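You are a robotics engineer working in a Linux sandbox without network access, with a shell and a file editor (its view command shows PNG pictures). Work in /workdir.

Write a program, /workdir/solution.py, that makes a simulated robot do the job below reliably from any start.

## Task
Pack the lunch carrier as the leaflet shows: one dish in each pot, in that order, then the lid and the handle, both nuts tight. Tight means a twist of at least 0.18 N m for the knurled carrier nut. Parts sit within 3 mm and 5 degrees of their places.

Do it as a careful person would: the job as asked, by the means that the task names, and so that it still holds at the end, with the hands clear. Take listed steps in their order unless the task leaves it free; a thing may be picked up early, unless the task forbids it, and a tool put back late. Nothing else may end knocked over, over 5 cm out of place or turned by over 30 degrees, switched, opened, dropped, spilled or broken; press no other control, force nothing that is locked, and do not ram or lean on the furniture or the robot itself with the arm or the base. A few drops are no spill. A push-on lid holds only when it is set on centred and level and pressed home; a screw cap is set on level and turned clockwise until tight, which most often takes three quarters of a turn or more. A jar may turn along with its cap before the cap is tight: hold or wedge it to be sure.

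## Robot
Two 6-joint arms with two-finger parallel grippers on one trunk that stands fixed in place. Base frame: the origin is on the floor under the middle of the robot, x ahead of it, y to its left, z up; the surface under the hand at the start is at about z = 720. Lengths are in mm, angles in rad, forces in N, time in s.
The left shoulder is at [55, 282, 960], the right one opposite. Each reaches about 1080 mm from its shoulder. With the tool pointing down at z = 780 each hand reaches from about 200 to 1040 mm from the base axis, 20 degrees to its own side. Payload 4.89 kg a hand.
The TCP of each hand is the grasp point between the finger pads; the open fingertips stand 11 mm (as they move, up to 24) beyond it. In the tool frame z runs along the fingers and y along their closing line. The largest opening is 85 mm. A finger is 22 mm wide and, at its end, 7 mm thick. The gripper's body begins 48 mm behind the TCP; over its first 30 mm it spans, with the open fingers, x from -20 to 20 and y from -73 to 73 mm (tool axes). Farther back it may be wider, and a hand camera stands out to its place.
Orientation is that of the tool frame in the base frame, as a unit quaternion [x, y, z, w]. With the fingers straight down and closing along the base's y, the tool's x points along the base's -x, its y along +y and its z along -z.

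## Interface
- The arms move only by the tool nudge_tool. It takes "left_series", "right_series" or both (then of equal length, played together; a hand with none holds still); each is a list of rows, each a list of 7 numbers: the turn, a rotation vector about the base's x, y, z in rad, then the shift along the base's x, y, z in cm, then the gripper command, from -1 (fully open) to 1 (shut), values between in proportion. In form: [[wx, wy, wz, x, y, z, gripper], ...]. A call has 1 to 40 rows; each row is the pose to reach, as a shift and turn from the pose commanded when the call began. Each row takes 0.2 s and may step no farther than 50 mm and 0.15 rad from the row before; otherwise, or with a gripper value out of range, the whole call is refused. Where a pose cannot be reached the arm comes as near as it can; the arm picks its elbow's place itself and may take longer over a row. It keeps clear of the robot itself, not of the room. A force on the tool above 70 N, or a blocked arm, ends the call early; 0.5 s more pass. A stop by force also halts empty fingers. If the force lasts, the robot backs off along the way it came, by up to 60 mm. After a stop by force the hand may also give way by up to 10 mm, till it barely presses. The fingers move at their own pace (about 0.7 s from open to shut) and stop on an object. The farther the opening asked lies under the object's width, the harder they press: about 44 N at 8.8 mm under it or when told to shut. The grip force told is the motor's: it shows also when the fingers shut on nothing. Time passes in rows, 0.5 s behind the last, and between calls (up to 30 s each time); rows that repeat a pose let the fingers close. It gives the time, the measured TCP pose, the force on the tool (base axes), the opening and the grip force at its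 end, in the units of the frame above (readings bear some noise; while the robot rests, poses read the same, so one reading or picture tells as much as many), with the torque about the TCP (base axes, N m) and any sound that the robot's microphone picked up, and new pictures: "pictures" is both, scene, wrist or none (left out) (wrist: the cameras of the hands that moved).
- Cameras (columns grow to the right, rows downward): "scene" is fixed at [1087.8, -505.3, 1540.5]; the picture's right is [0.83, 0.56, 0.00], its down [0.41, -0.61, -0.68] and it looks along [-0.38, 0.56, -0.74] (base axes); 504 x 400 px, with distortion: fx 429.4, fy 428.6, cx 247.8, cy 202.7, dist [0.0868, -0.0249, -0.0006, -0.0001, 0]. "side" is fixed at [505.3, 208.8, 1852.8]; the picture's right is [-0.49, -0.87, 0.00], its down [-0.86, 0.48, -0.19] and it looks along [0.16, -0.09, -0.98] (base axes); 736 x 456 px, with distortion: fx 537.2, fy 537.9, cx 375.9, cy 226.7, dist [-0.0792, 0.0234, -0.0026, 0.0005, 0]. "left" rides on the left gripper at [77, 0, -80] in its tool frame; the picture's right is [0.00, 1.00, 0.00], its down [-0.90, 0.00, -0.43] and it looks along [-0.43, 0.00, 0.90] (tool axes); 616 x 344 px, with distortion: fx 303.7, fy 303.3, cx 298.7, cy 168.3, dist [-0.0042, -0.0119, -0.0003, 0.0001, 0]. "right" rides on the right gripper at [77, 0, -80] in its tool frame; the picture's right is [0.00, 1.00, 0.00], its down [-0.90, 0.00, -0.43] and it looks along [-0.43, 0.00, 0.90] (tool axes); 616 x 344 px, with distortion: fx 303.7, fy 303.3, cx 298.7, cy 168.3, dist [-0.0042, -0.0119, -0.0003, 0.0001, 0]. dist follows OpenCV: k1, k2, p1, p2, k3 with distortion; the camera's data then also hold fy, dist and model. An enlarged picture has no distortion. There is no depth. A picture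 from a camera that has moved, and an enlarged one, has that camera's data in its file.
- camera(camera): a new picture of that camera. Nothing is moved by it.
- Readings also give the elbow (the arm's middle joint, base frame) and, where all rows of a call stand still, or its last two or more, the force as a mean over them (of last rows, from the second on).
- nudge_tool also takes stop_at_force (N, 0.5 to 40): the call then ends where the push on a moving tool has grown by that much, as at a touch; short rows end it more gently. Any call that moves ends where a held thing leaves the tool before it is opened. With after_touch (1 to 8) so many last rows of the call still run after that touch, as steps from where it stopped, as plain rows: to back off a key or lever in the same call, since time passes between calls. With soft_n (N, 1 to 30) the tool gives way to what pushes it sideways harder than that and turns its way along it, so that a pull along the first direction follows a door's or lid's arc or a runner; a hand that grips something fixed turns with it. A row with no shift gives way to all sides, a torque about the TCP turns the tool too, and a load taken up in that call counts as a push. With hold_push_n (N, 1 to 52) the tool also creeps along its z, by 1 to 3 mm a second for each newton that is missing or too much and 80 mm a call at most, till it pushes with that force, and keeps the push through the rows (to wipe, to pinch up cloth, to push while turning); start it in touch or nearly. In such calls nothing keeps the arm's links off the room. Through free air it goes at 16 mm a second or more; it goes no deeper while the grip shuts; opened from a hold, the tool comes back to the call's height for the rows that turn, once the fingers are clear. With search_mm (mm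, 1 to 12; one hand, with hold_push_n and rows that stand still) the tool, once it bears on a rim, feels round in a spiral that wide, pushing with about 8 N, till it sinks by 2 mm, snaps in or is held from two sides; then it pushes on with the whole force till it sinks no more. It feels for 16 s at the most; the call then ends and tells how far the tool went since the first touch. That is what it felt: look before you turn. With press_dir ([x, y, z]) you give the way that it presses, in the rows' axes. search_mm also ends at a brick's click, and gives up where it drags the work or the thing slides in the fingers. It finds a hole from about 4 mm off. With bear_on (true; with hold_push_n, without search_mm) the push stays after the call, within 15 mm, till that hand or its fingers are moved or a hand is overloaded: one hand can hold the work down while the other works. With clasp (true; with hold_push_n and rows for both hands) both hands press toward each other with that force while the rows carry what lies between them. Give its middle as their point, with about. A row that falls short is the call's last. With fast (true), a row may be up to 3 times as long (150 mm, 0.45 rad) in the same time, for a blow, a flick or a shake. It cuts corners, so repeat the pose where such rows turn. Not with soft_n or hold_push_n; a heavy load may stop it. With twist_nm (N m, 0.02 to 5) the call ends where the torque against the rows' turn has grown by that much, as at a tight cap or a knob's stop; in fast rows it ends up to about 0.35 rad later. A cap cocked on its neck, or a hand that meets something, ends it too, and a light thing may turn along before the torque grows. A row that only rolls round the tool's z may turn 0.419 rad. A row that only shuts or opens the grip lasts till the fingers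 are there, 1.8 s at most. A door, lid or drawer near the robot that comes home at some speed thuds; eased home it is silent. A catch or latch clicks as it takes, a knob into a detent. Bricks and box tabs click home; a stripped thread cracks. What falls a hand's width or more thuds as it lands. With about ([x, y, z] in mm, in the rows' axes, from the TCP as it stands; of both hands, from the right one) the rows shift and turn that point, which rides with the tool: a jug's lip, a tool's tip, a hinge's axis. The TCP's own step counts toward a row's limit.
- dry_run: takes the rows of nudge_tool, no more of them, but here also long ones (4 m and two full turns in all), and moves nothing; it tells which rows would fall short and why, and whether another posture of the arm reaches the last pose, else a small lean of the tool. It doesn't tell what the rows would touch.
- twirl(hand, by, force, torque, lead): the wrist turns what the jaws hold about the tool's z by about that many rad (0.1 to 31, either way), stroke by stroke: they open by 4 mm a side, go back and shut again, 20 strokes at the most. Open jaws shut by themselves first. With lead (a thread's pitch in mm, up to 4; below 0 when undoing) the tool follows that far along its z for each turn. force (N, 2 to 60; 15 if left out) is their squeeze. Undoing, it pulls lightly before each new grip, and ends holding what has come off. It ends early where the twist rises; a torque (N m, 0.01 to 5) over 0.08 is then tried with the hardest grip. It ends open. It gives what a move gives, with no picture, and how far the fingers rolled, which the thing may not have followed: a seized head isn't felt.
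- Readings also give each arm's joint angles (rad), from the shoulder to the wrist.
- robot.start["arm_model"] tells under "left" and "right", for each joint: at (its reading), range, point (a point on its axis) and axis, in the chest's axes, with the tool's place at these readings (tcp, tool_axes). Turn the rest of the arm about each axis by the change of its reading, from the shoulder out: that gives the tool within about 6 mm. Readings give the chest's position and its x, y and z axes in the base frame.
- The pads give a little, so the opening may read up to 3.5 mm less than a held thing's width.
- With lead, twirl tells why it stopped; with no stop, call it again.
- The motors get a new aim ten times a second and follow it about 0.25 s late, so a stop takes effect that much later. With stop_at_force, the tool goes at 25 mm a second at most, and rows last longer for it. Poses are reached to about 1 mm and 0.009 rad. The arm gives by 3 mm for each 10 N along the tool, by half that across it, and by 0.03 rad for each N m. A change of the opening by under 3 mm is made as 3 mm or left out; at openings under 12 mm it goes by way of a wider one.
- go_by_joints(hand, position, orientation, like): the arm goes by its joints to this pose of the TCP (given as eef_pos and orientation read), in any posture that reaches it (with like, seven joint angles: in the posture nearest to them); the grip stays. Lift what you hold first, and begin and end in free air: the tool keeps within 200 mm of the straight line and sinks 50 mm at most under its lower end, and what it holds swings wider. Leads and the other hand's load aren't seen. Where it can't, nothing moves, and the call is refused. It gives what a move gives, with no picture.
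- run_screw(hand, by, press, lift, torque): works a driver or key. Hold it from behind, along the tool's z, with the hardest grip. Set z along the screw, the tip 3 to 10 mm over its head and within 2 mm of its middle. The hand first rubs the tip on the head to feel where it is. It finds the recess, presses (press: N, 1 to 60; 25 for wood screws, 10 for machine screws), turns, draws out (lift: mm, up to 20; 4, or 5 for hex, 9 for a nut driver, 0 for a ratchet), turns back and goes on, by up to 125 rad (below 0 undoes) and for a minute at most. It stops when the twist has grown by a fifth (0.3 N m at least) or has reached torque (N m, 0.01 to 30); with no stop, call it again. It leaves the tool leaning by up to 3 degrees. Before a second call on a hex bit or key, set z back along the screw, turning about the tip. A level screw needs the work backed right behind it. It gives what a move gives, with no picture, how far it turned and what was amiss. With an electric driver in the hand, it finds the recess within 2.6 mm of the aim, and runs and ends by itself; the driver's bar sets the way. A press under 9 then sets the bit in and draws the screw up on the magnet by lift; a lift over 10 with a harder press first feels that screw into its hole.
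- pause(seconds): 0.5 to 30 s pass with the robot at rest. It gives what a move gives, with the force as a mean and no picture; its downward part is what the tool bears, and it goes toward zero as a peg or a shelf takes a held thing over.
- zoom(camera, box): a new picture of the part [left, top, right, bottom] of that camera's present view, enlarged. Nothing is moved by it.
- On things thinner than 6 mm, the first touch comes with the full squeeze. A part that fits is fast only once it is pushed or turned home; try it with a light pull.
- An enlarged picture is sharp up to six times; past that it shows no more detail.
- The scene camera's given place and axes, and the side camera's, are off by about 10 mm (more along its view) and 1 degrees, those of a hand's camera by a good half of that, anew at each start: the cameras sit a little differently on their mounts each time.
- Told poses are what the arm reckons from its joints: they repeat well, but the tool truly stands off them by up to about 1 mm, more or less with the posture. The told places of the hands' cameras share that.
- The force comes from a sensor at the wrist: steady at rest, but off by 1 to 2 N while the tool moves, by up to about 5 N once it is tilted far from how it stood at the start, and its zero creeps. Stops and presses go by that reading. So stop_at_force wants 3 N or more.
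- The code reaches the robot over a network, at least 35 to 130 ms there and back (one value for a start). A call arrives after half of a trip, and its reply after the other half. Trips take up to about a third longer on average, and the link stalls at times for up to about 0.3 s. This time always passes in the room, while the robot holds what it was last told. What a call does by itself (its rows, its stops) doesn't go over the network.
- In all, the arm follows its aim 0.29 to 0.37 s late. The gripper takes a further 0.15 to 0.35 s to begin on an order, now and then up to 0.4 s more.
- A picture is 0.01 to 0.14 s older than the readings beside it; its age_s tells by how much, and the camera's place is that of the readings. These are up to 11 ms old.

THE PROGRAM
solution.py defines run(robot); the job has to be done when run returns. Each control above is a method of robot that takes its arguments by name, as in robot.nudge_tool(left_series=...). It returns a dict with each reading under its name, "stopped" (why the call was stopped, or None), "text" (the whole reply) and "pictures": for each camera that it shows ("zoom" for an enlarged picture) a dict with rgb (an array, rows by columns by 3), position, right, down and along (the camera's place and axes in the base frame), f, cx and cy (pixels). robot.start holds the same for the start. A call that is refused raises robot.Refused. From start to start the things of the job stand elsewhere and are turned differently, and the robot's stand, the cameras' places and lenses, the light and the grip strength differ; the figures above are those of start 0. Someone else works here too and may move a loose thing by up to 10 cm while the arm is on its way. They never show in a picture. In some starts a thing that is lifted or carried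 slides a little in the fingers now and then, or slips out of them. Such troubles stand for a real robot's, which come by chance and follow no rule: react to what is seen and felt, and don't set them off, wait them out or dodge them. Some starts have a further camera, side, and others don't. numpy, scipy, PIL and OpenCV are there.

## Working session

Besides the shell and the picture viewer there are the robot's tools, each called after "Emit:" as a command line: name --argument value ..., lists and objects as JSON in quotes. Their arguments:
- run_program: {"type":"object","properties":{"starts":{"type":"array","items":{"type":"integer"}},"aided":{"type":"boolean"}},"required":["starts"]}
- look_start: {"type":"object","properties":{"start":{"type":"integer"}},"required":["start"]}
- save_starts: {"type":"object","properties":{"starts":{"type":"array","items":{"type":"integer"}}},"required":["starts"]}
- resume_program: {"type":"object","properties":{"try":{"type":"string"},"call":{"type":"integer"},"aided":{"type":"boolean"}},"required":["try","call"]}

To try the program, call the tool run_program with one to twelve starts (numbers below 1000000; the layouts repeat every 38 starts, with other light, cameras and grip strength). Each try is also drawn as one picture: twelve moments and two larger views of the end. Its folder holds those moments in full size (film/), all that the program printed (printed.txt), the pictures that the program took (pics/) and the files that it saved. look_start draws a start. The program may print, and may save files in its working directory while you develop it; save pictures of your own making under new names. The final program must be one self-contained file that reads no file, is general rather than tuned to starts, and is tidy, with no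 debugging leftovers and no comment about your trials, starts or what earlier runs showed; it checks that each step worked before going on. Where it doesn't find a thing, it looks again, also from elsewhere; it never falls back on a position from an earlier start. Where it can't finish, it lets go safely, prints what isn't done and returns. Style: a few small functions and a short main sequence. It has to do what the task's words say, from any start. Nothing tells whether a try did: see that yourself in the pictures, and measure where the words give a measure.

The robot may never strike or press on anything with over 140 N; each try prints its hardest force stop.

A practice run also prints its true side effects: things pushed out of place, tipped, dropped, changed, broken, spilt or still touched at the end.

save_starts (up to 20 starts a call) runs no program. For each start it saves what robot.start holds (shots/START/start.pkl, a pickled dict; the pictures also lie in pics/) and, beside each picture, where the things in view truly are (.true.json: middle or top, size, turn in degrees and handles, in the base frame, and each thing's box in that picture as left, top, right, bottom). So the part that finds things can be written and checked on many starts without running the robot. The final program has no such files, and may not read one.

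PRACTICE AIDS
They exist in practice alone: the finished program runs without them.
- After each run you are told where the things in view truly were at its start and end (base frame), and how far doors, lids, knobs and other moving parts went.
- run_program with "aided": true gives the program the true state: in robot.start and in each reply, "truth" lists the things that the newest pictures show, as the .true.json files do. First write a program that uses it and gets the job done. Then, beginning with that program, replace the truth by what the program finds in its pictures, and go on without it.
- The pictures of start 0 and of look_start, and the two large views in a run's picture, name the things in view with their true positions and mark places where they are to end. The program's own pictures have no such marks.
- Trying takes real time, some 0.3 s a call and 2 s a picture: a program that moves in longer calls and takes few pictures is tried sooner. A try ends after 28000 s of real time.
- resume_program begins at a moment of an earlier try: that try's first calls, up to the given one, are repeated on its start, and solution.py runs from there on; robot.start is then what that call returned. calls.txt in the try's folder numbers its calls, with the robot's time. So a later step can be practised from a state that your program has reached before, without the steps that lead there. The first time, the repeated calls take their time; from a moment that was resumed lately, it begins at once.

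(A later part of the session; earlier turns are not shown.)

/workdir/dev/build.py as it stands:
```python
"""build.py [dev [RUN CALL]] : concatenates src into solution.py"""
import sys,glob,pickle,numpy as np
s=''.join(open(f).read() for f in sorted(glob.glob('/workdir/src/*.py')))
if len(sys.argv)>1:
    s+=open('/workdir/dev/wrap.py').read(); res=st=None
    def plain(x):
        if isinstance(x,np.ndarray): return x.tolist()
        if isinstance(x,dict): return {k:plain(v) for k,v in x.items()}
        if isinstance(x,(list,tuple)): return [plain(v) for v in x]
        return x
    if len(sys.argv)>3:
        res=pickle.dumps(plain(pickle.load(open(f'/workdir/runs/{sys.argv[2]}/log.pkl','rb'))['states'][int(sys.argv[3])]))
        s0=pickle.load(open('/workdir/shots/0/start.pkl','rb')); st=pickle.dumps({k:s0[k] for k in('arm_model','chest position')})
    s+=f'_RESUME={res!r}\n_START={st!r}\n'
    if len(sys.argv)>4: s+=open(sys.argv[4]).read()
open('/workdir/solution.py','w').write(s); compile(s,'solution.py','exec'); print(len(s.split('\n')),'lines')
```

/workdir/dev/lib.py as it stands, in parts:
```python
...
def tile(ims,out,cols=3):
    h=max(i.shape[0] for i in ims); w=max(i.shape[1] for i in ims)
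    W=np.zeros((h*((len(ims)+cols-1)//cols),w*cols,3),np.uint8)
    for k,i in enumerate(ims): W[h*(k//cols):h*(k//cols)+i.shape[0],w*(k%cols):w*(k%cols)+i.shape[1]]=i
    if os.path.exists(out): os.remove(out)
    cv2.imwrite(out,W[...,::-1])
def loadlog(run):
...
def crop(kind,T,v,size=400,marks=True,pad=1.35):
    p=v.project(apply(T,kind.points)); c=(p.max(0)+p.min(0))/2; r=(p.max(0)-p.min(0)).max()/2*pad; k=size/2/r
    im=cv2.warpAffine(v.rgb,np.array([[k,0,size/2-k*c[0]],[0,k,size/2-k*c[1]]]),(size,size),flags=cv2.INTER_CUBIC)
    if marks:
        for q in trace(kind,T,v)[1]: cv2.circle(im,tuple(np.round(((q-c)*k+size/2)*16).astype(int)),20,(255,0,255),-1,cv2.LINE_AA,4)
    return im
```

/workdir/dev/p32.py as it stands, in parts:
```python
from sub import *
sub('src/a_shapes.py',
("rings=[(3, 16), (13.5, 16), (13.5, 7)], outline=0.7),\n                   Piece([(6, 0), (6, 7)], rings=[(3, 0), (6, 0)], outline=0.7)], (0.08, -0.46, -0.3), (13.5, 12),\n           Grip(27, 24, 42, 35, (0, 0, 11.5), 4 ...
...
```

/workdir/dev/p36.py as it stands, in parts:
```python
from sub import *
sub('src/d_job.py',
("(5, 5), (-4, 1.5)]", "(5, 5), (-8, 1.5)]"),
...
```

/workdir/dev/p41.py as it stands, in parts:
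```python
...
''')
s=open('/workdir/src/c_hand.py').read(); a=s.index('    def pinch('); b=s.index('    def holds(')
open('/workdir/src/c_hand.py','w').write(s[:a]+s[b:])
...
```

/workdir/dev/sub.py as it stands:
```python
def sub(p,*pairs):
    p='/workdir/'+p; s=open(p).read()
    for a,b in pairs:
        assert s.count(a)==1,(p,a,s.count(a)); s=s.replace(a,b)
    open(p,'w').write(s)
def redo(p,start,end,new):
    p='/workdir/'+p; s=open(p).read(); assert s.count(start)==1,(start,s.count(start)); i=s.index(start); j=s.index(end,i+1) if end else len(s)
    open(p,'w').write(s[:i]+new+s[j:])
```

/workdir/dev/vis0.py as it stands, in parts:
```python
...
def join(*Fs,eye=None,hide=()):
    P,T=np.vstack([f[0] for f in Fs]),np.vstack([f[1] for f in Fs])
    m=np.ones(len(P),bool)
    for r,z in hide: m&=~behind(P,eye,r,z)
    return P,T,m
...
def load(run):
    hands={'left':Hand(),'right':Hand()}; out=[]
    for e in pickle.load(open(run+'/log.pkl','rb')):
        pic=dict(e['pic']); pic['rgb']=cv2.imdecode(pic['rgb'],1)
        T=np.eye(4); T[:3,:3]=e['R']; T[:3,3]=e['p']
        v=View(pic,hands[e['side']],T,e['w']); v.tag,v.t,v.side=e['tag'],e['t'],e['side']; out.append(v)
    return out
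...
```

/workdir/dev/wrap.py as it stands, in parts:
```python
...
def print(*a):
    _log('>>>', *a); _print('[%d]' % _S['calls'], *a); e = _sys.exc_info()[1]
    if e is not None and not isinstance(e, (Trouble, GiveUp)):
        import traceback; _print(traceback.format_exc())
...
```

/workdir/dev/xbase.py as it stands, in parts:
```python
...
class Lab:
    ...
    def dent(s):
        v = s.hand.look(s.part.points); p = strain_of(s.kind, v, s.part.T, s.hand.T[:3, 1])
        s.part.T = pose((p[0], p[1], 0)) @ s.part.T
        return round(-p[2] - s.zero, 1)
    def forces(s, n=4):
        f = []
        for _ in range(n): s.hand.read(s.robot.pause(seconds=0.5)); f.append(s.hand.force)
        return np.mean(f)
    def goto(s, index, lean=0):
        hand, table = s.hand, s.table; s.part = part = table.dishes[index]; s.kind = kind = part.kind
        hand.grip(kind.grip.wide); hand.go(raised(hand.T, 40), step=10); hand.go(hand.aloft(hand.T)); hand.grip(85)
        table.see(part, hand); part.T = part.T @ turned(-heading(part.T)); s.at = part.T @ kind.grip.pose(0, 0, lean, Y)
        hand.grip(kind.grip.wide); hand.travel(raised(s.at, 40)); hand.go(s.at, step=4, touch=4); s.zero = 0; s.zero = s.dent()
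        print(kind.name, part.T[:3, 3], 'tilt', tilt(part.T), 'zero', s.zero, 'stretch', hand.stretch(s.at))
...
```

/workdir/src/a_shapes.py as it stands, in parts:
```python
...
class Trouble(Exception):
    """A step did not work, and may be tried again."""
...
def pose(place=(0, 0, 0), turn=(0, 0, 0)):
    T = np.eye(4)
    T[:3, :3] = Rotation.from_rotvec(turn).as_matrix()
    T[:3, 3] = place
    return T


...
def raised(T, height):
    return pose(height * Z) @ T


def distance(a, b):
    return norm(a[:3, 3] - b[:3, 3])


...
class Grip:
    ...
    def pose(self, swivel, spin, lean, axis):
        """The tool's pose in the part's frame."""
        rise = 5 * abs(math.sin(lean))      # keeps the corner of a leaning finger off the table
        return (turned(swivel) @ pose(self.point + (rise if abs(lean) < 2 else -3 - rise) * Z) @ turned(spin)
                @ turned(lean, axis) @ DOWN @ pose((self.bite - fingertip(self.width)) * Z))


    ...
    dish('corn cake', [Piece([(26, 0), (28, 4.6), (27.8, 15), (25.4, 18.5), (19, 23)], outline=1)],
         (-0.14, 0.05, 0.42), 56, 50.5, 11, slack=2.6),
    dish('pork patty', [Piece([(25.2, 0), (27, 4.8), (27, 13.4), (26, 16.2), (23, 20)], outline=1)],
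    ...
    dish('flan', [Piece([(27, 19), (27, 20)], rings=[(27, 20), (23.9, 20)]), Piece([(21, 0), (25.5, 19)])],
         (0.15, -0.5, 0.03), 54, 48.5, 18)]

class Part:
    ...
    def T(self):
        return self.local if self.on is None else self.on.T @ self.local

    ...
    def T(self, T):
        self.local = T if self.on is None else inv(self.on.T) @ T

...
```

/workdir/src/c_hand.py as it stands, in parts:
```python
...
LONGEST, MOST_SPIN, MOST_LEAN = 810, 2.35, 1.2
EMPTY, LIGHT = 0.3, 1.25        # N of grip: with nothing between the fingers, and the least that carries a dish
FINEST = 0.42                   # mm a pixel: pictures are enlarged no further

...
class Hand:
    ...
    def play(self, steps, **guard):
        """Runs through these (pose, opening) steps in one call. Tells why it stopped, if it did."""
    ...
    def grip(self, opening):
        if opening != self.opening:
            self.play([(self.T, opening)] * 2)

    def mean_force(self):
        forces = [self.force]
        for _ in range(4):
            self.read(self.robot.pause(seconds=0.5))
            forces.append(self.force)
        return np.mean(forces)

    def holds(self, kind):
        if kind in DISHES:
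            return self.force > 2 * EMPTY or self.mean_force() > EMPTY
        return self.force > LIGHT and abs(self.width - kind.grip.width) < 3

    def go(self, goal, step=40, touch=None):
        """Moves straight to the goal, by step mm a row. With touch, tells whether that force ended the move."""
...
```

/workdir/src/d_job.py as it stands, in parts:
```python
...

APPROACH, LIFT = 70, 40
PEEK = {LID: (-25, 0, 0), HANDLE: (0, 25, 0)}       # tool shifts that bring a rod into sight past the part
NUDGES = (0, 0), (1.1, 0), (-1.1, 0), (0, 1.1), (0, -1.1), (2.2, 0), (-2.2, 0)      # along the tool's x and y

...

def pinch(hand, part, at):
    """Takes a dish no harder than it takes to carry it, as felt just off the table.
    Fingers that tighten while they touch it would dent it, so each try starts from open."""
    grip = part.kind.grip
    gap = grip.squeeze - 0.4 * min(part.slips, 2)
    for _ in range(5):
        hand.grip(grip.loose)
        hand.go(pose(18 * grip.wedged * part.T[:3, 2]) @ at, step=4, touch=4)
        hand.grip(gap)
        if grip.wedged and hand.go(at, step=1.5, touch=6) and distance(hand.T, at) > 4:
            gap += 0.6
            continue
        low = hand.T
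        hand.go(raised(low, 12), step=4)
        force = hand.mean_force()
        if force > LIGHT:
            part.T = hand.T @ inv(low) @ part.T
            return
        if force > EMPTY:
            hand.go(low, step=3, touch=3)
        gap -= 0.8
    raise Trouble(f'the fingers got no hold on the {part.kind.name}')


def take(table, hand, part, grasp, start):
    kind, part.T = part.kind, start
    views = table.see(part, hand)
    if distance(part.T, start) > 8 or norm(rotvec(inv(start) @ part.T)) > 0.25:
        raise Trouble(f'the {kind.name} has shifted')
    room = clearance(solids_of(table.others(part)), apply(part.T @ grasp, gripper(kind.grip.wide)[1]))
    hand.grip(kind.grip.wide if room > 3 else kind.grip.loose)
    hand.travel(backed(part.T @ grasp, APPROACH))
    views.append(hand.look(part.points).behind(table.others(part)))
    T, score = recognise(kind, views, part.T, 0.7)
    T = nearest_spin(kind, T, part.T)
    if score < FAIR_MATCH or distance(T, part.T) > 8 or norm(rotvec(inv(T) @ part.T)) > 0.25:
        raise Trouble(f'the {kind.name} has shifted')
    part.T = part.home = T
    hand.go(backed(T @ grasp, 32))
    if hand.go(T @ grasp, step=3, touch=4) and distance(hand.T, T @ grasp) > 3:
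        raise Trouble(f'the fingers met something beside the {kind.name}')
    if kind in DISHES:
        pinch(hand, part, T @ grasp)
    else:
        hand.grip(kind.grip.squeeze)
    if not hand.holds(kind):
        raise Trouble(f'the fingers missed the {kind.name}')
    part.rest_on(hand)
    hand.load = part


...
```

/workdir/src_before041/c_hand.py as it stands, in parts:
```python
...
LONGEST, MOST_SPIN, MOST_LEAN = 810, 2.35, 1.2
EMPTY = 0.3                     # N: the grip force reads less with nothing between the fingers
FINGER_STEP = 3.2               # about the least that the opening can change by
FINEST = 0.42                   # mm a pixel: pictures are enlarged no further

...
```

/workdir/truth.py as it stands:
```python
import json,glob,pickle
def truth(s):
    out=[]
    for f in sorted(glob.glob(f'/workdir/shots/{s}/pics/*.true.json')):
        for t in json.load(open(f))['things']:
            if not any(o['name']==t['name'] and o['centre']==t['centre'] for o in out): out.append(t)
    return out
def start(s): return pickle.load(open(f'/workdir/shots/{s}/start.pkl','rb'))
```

```bash
cd /workdir; grep -E "pinch|stop|>>>|corn" runs/043_start196/log.txt | cut -c1-200; PYTHONPATH=dev:$PYTHONPATH python - <<'E'
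from lib import *
L=[e for e in loadlog('043_start196') if e['tag']=='rec' and len(e['views'])==3]
P=pickle.load(open('runs/043_start196/log.pkl','rb'))['pix']
ims=[crop(e['K'],e['T'],e['get']()[-1],360) for e in L]
for n in sorted(P):
    if P[n]['width']<53: ims.append(cv2.resize(cv2.imdecode(P[n]['rgb'],1)[:,136:480],(360,360)))
tile(ims,'o43.png',3)
E
```

```text
[   4   157 p2]  see corn cake right match 0.96 [ 686.1 -342.2  732.2] yaw 15.3 tilt 0.0 ERR [ 1.1 -0.2  1.7] yaw 0.0 tilt -5.0 0.0s
[   8   160 p4]  see corn cake right match 0.97 [ 686.1 -342.2  732.4] yaw 3.6 tilt 0.0 ERR [ 1.1 -0.2  1.9] yaw 0.0 tilt -5.0 0.0s
[  12   165 p5]  see corn cake right match 0.97 [ 686.  -342.1  732.5] yaw 4.0 tilt 0.0 ERR [ 1.  -0.1  2. ] yaw 0.0 tilt -5.0 0.1s
[  26   186 p5]    stop right stopped in row 2 (right hand): the held thing left the tool; [686.1, -342.0, 756.7] [-0.2, 0.7, 0.5] 50.4 []
[  32   193 p5]    stop right stopped in row 3 (right hand): the force on the tool changed [686.0, -342.0, 768.5] [0.8, 0.3, 0.9] 49.5 []
[  35   198 p5]    stop right stopped in row 2 (right hand): the held thing left the tool; [685.7, -342.0, 756.7] [0.7, 0.4, -0.4] 50.1 []
[  41   205 p5]    stop right stopped in row 3 (right hand): the force on the tool changed [686.1, -341.5, 768.0] [1.2, 0.4, 1.1] 48.9 []
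[  49   216 p5]    pinch corn cake opening 48.1 width 48.3 forces [1.04 0.62 0.66 1.26] short 0.4 calls 35
[  55   222 p6] >>> lean 0.00 corn cake w 48.3 F 1.62 [ 685.5 -341.9  783.4] yaw -0.0 tilt 0.1 ERR [-2.5 -0.9  0.9] yaw 0.0 tilt -5.9
[  58   228 p6]    stop right stopped in row 8 (right hand): the force on the tool changed [685.9, -341.5, 757.3] [0.3, 0.5, 0.7] 48.3 []
[  58   228 p6]    release corn cake [ 685.77 -342.01  731.54] gf 2.7
[  66   238 p8]  see corn cake right match 0.92 [ 689.5 -341.4  731.3] yaw 2.4 tilt 0.0 ERR [ 1.5 -0.4  0.8] yaw 0.0 tilt -6.0 0.1s
[  70   241 p10]  see corn cake right match 0.93 [ 689.7 -341.4  731.1] yaw -10.5 tilt 0.0 ERR [ 1.7 -0.4  0.6] yaw 0.0 tilt -6.0 0.0s
[  74   246 p11]  see corn cake right match 0.93 [ 689.8 -341.3  730.9] yaw -9.4 tilt 0.0 ERR [ 1.8 -0.3  0.4] yaw 0.0 tilt -6.0 0.1s
[  84   261 p11]    pinch corn cake opening 50.5 width 49.5 forces [1.36] short -0.1 calls 8
[  90   267 p12] >>> lean 0.00 corn cake w 49.5 F 1.18 [ 689.5 -341.2  782.9] yaw 0.0 tilt 0.0 ERR [ 1.5 -1.2  0.4] yaw 0.0 tilt -6.0
[  97   277 p12]    release corn cake [ 690.43 -341.63  729.39] gf 1.9
[ 105   287 p14]  see corn cake right match 0.92 [ 690.1 -341.   731. ] yaw 2.6 tilt 0.0 ERR [1.1 0.  0.5] yaw 0.0 tilt -6.0 0.0s
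[ 109   290 p16]  see corn cake right match 0.92 [ 690.  -341.1  731.4] yaw 3.2 tilt 0.0 ERR [ 1.  -0.1  0.9] yaw 0.0 tilt -6.0 0.0s
[ 113   295 p17]  see corn cake right match 0.91 [ 690.1 -341.   731.1] yaw -0.8 tilt 0.0 ERR [ 1.1 -0.   0.6] yaw 0.0 tilt -6.0 0.1s
[ 123   309 p17]    pinch corn cake opening 50.5 width 49.5 forces [1.36] short -0.1 calls 8
[ 129   315 p18] >>> lean 0.00 corn cake w 49.5 F 1.30 [ 690.  -340.8  783.9] yaw -0.0 tilt 0.1 ERR [2.  0.2 0.4] yaw 0.0 tilt -5.9
[ 132   321 p18]    release corn cake [ 690.94 -341.1   730.1 ] gf 2.0
[ 136   328 p18] >>> END 328 s
```

View /workdir/o43.png

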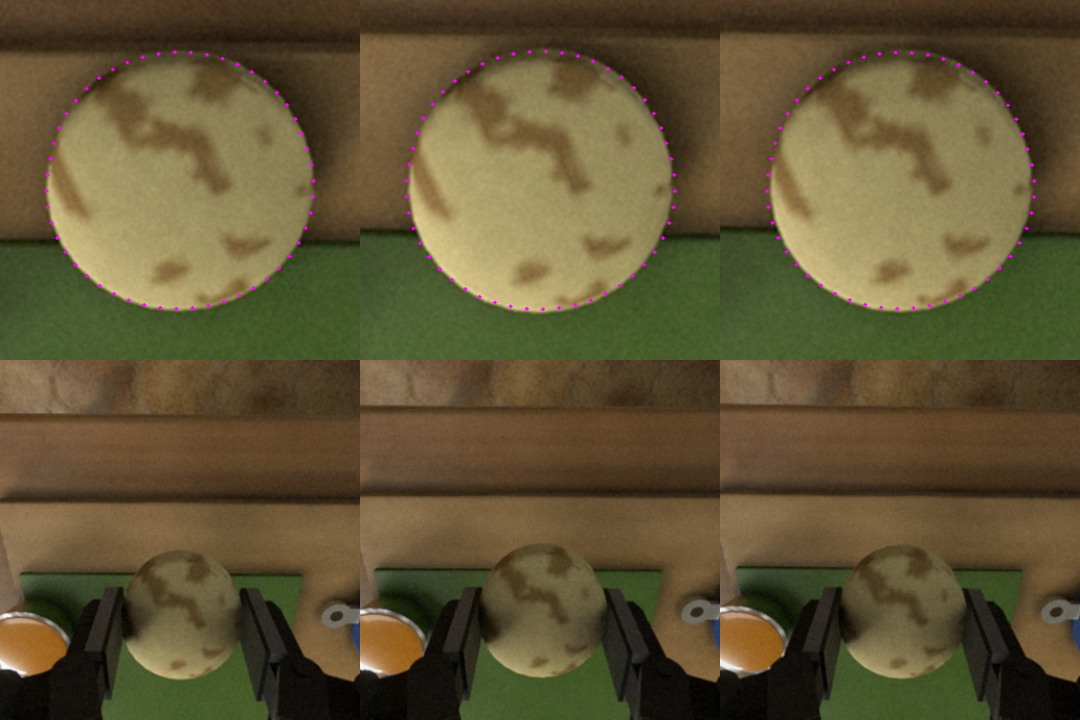

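```bash
cd /workdir && cat dev/xbase.py > dev/x16.py && cat >> dev/x16.py <<'E'
def trial(s, seqs, count, floor=7):
    hand, W0 = s.hand, s.kind.grip.width; W = W0; res = {}
    for k in range(count):
        name = list(seqs)[k % len(seqs)]; flags = ''; rows, ws = seqs[name]
        for j, w in enumerate(ws): flags += '!%d' % j if hand.play([(s.at, W + w)] * (rows if j else 2)) else ''
        f = s.forces(2); w = hand.width - W; out = '%.1f/%.1f%s' % (-w, f, flags)
        if flags or f < 1.5 or k == count - 1:
            hand.play([(s.at, W0 + 14)] * 4); d = s.dent()
            if d - (W0 - W) > 0.5: out += '(%.1f)' % (d - (W0 - W)); W = W0 - d
        res.setdefault(name, []).append(out)
        if W < W0 - floor: break
    for name in res: print(name, ' '.join(res[name]))
    print('W', W)
def _run(robot):
    lab = Lab(robot, 0, 'right', None); hand = lab.hand
    lab.goto(0); trial(lab, dict(steps=(5, [4, 0, -3.2, -6.4]), two=(2, [4, -3.3, -6.4])), 36)
    lab.goto(3); trial(lab, dict(steps=(5, [4, 0, -3.2, -6.4]), one=(2, [6, -5.5])), 24)
E
python dev/build.py dev 032_start196 98 dev/x16.py
```

```text
1616 lines
```

Emit:
resume_program --try "032_start196" --call 99 --aided false

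```text
start 196: the program ran to its end; ended at 412 s after 198 calls; force stops 0; side effects: carrier cake broken; carrier flan broken; picture: runs/044_start196/film.png
truly, at the start (base frame, mm): lunch carrier frame middle [855.0, -7.0, 816.0], turned -90.0 degrees; carrier pot middle [877.0, 168.0, 749.0], turned -90.0 degrees; thick corn cake middle [685.0, -342.0, 742.0], turned -64.0 degrees; carrier pot middle [733.0, 168.0, 749.0], turned -90.0 degrees; pork patty middle [849.0, -455.0, 739.0], turned -83.0 degrees; carrier pot middle [920.0, 373.0, 749.0], turned -46.0 degrees; green sauce tub middle [858.0, -175.0, 741.0], turned -128.0 degrees; carrier pot middle [720.0, 441.0, 748.0], turned 30.0 degrees; little caramel flan middle [745.0, -433.0, 744.0], turned -162.0 degrees; carrier lid middle [733.0, -172.0, 744.0], turned -90.0 degrees; carrier handle middle [720.0, -7.0, 760.0], turned -90.0 degrees; knurled carrier nut middle [874.0, -246.0, 738.0], turned 55.0 degrees; knurled carrier nut middle [931.0, -273.0, 738.0], turned -29.0 degrees; green serving mat middle [805.0, -352.0, 732.0], turned -90.0 degrees; lunch board middle [805.0, -7.0, 725.0], turned -90.0 degrees
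truly, at the end (base frame, mm): lunch carrier frame middle [855.0, -7.0, 816.0], turned -90.0 degrees; carrier pot middle [877.0, 168.0, 749.0], turned -90.0 degrees; thick corn cake middle [680.0, -342.0, 740.0], turned -63.0 degrees; carrier pot middle [733.0, 168.0, 749.0], turned -90.0 degrees; pork patty middle [850.0, -456.0, 739.0], turned -85.0 degrees; carrier pot middle [920.0, 373.0, 749.0], turned -46.0 degrees; green sauce tub middle [858.0, -175.0, 741.0], turned -128.0 degrees; carrier pot middle [720.0, 442.0, 748.0], turned 30.0 degrees; little caramel flan middle [750.0, -433.0, 744.0], turned -161.0 degrees; carrier lid middle [733.0, -172.0, 744.0], turned -90.0 degrees; carrier handle middle [720.0, -7.0, 760.0], turned -90.0 degrees; knurled carrier nut middle [874.0, -246.0, 738.0], turned 55.0 degrees; knurled carrier nut middle [931.0, -273.0, 738.0], turned -29.0 degrees; green serving mat middle [807.0, -352.0, 732.0], turned -90.0 degrees; lunch board middle [805.0, -7.0, 725.0], turned -90.0 degrees
[13] corn cake [ 685.81 -342.08  732.03] tilt 1.4901161193847656e-08 zero 0.5 stretch 518.2268594299984
[110] steps 7.1/2.1 6.5/3.0 6.5/1.4!3(0.8) 6.9/1.8 7.2/2.0 7.5/2.5 7.1/2.5!2!3(0.7) 5.9/1.5!2!3(1.1)
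[110] two 6.5/1.9!2(1.2) 7.1/2.7 6.0/1.8!2 7.5/2.5 6.9/2.2 6.3/0.8!2(2.5) 6.1/1.1!2(1.7)
[110] W 48.0
[122] flan [ 746.79 -432.47  734.28] tilt 1.4901161193847656e-08 zero 0.6 stretch 575.8734069350336
[196] steps 5.7/0.8!3(1.3) 6.3/1.2!2!3(1.9) 7.4/2.9!2 6.2/1.6!2!3(0.9) 5.9/1.6!3(1.1) 6.0/1.4!2!3(1.1)
[196] one 4.7/1.0(1.1) 5.0/1.6 5.0/1.9 4.7/0.8 4.8/1.3(0.6)
[196] W 46.0
[196] END 412 s
```

```bash
cd /workdir && PYTHONPATH=dev:$PYTHONPATH python - <<'E'
from sub import sub, redo
redo('src/d_job.py','def pinch(','def take(','''def pinch(hand, part, at):
    """Takes a dish no harder than it takes to carry it, as felt just off the table."""
    grip = part.kind.grip
    gap = grip.squeeze - DEEPER * min(part.slips, 2)
    for enough in CARRYING:
        hand.grip(grip.loose)
        hand.go(pose(18 * grip.wedged * part.T[:3, 2]) @ at, step=4, touch=4)
        hand.close_gently(grip.width, gap)
        if grip.wedged and hand.go(at, step=1.5, touch=6) and distance(hand.T, at) > 4:
            gap += DEEPER
            continue
        low = hand.T
        hand.go(raised(low, 12), step=4)
        force = hand.mean_force()
        if force > enough:
            part.T = hand.T @ inv(low) @ part.T
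            return
        if force > EMPTY:
            hand.go(low, step=3, touch=3)
        gap = max(gap - DEEPER, grip.squeeze - 2 * DEEPER)
    raise Trouble(f'the fingers got no hold on the {part.kind.name}')


''')
sub('src/d_job.py',('''APPROACH, LIFT = 70, 40
''','''APPROACH, LIFT = 70, 40
DEEPER, CARRYING = 0.8, (1.3, 1.15, 1)      # each try at a dish squeezes this much more, and makes do with fewer N
'''))
sub('src/c_hand.py',('''EMPTY, LIGHT = 0.3, 1.25        # N of grip: with nothing between the fingers, and the least that carries a dish
''','''EMPTY = 0.3                     # N: the grip force reads less with nothing between the fingers
FINGER_STEP = 3.2               # about the least that the opening can change by
'''),('self.force > LIGHT and','self.force > 4 * EMPTY and'),
('''    def holds(self, kind):''','''    def close_gently(self, width, gap):
        """Closes from this width by small steps: fingers that come at speed dent soft food."""
        for opening in np.arange(gap, width + 1, FINGER_STEP)[::-1]:
            self.play([(self.T, opening)] * 5)

    def holds(self, kind):'''))
sub('src/a_shapes.py',('56, 50.5, 11','56, 49.8, 11'),('54, 48.5, 18','54, 48, 18'))
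E
python - <<'E'
import numpy as np
for w,s in ((56,49.8),(54,51.5),(49,47),(54,48)):
    print([np.arange(s-d,w+1,3.2)[::-1].round(1).tolist() for d in (-1.6,-.8,0,.8,1.6)])
E
python dev/build.py dev
```

```text
[[54.6, 51.4], [57.0, 53.8, 50.6], [56.2, 53.0, 49.8], [55.4, 52.2, 49.0], [54.6, 51.4, 48.2]]
[[53.1], [52.3], [54.7, 51.5], [53.9, 50.7], [53.1, 49.9]]
[[48.6], [47.8], [47.0], [49.4, 46.2], [48.6, 45.4]]
[[52.8, 49.6], [52.0, 48.8], [54.4, 51.2, 48.0], [53.6, 50.4, 47.2], [52.8, 49.6, 46.4]]
1477 lines
```

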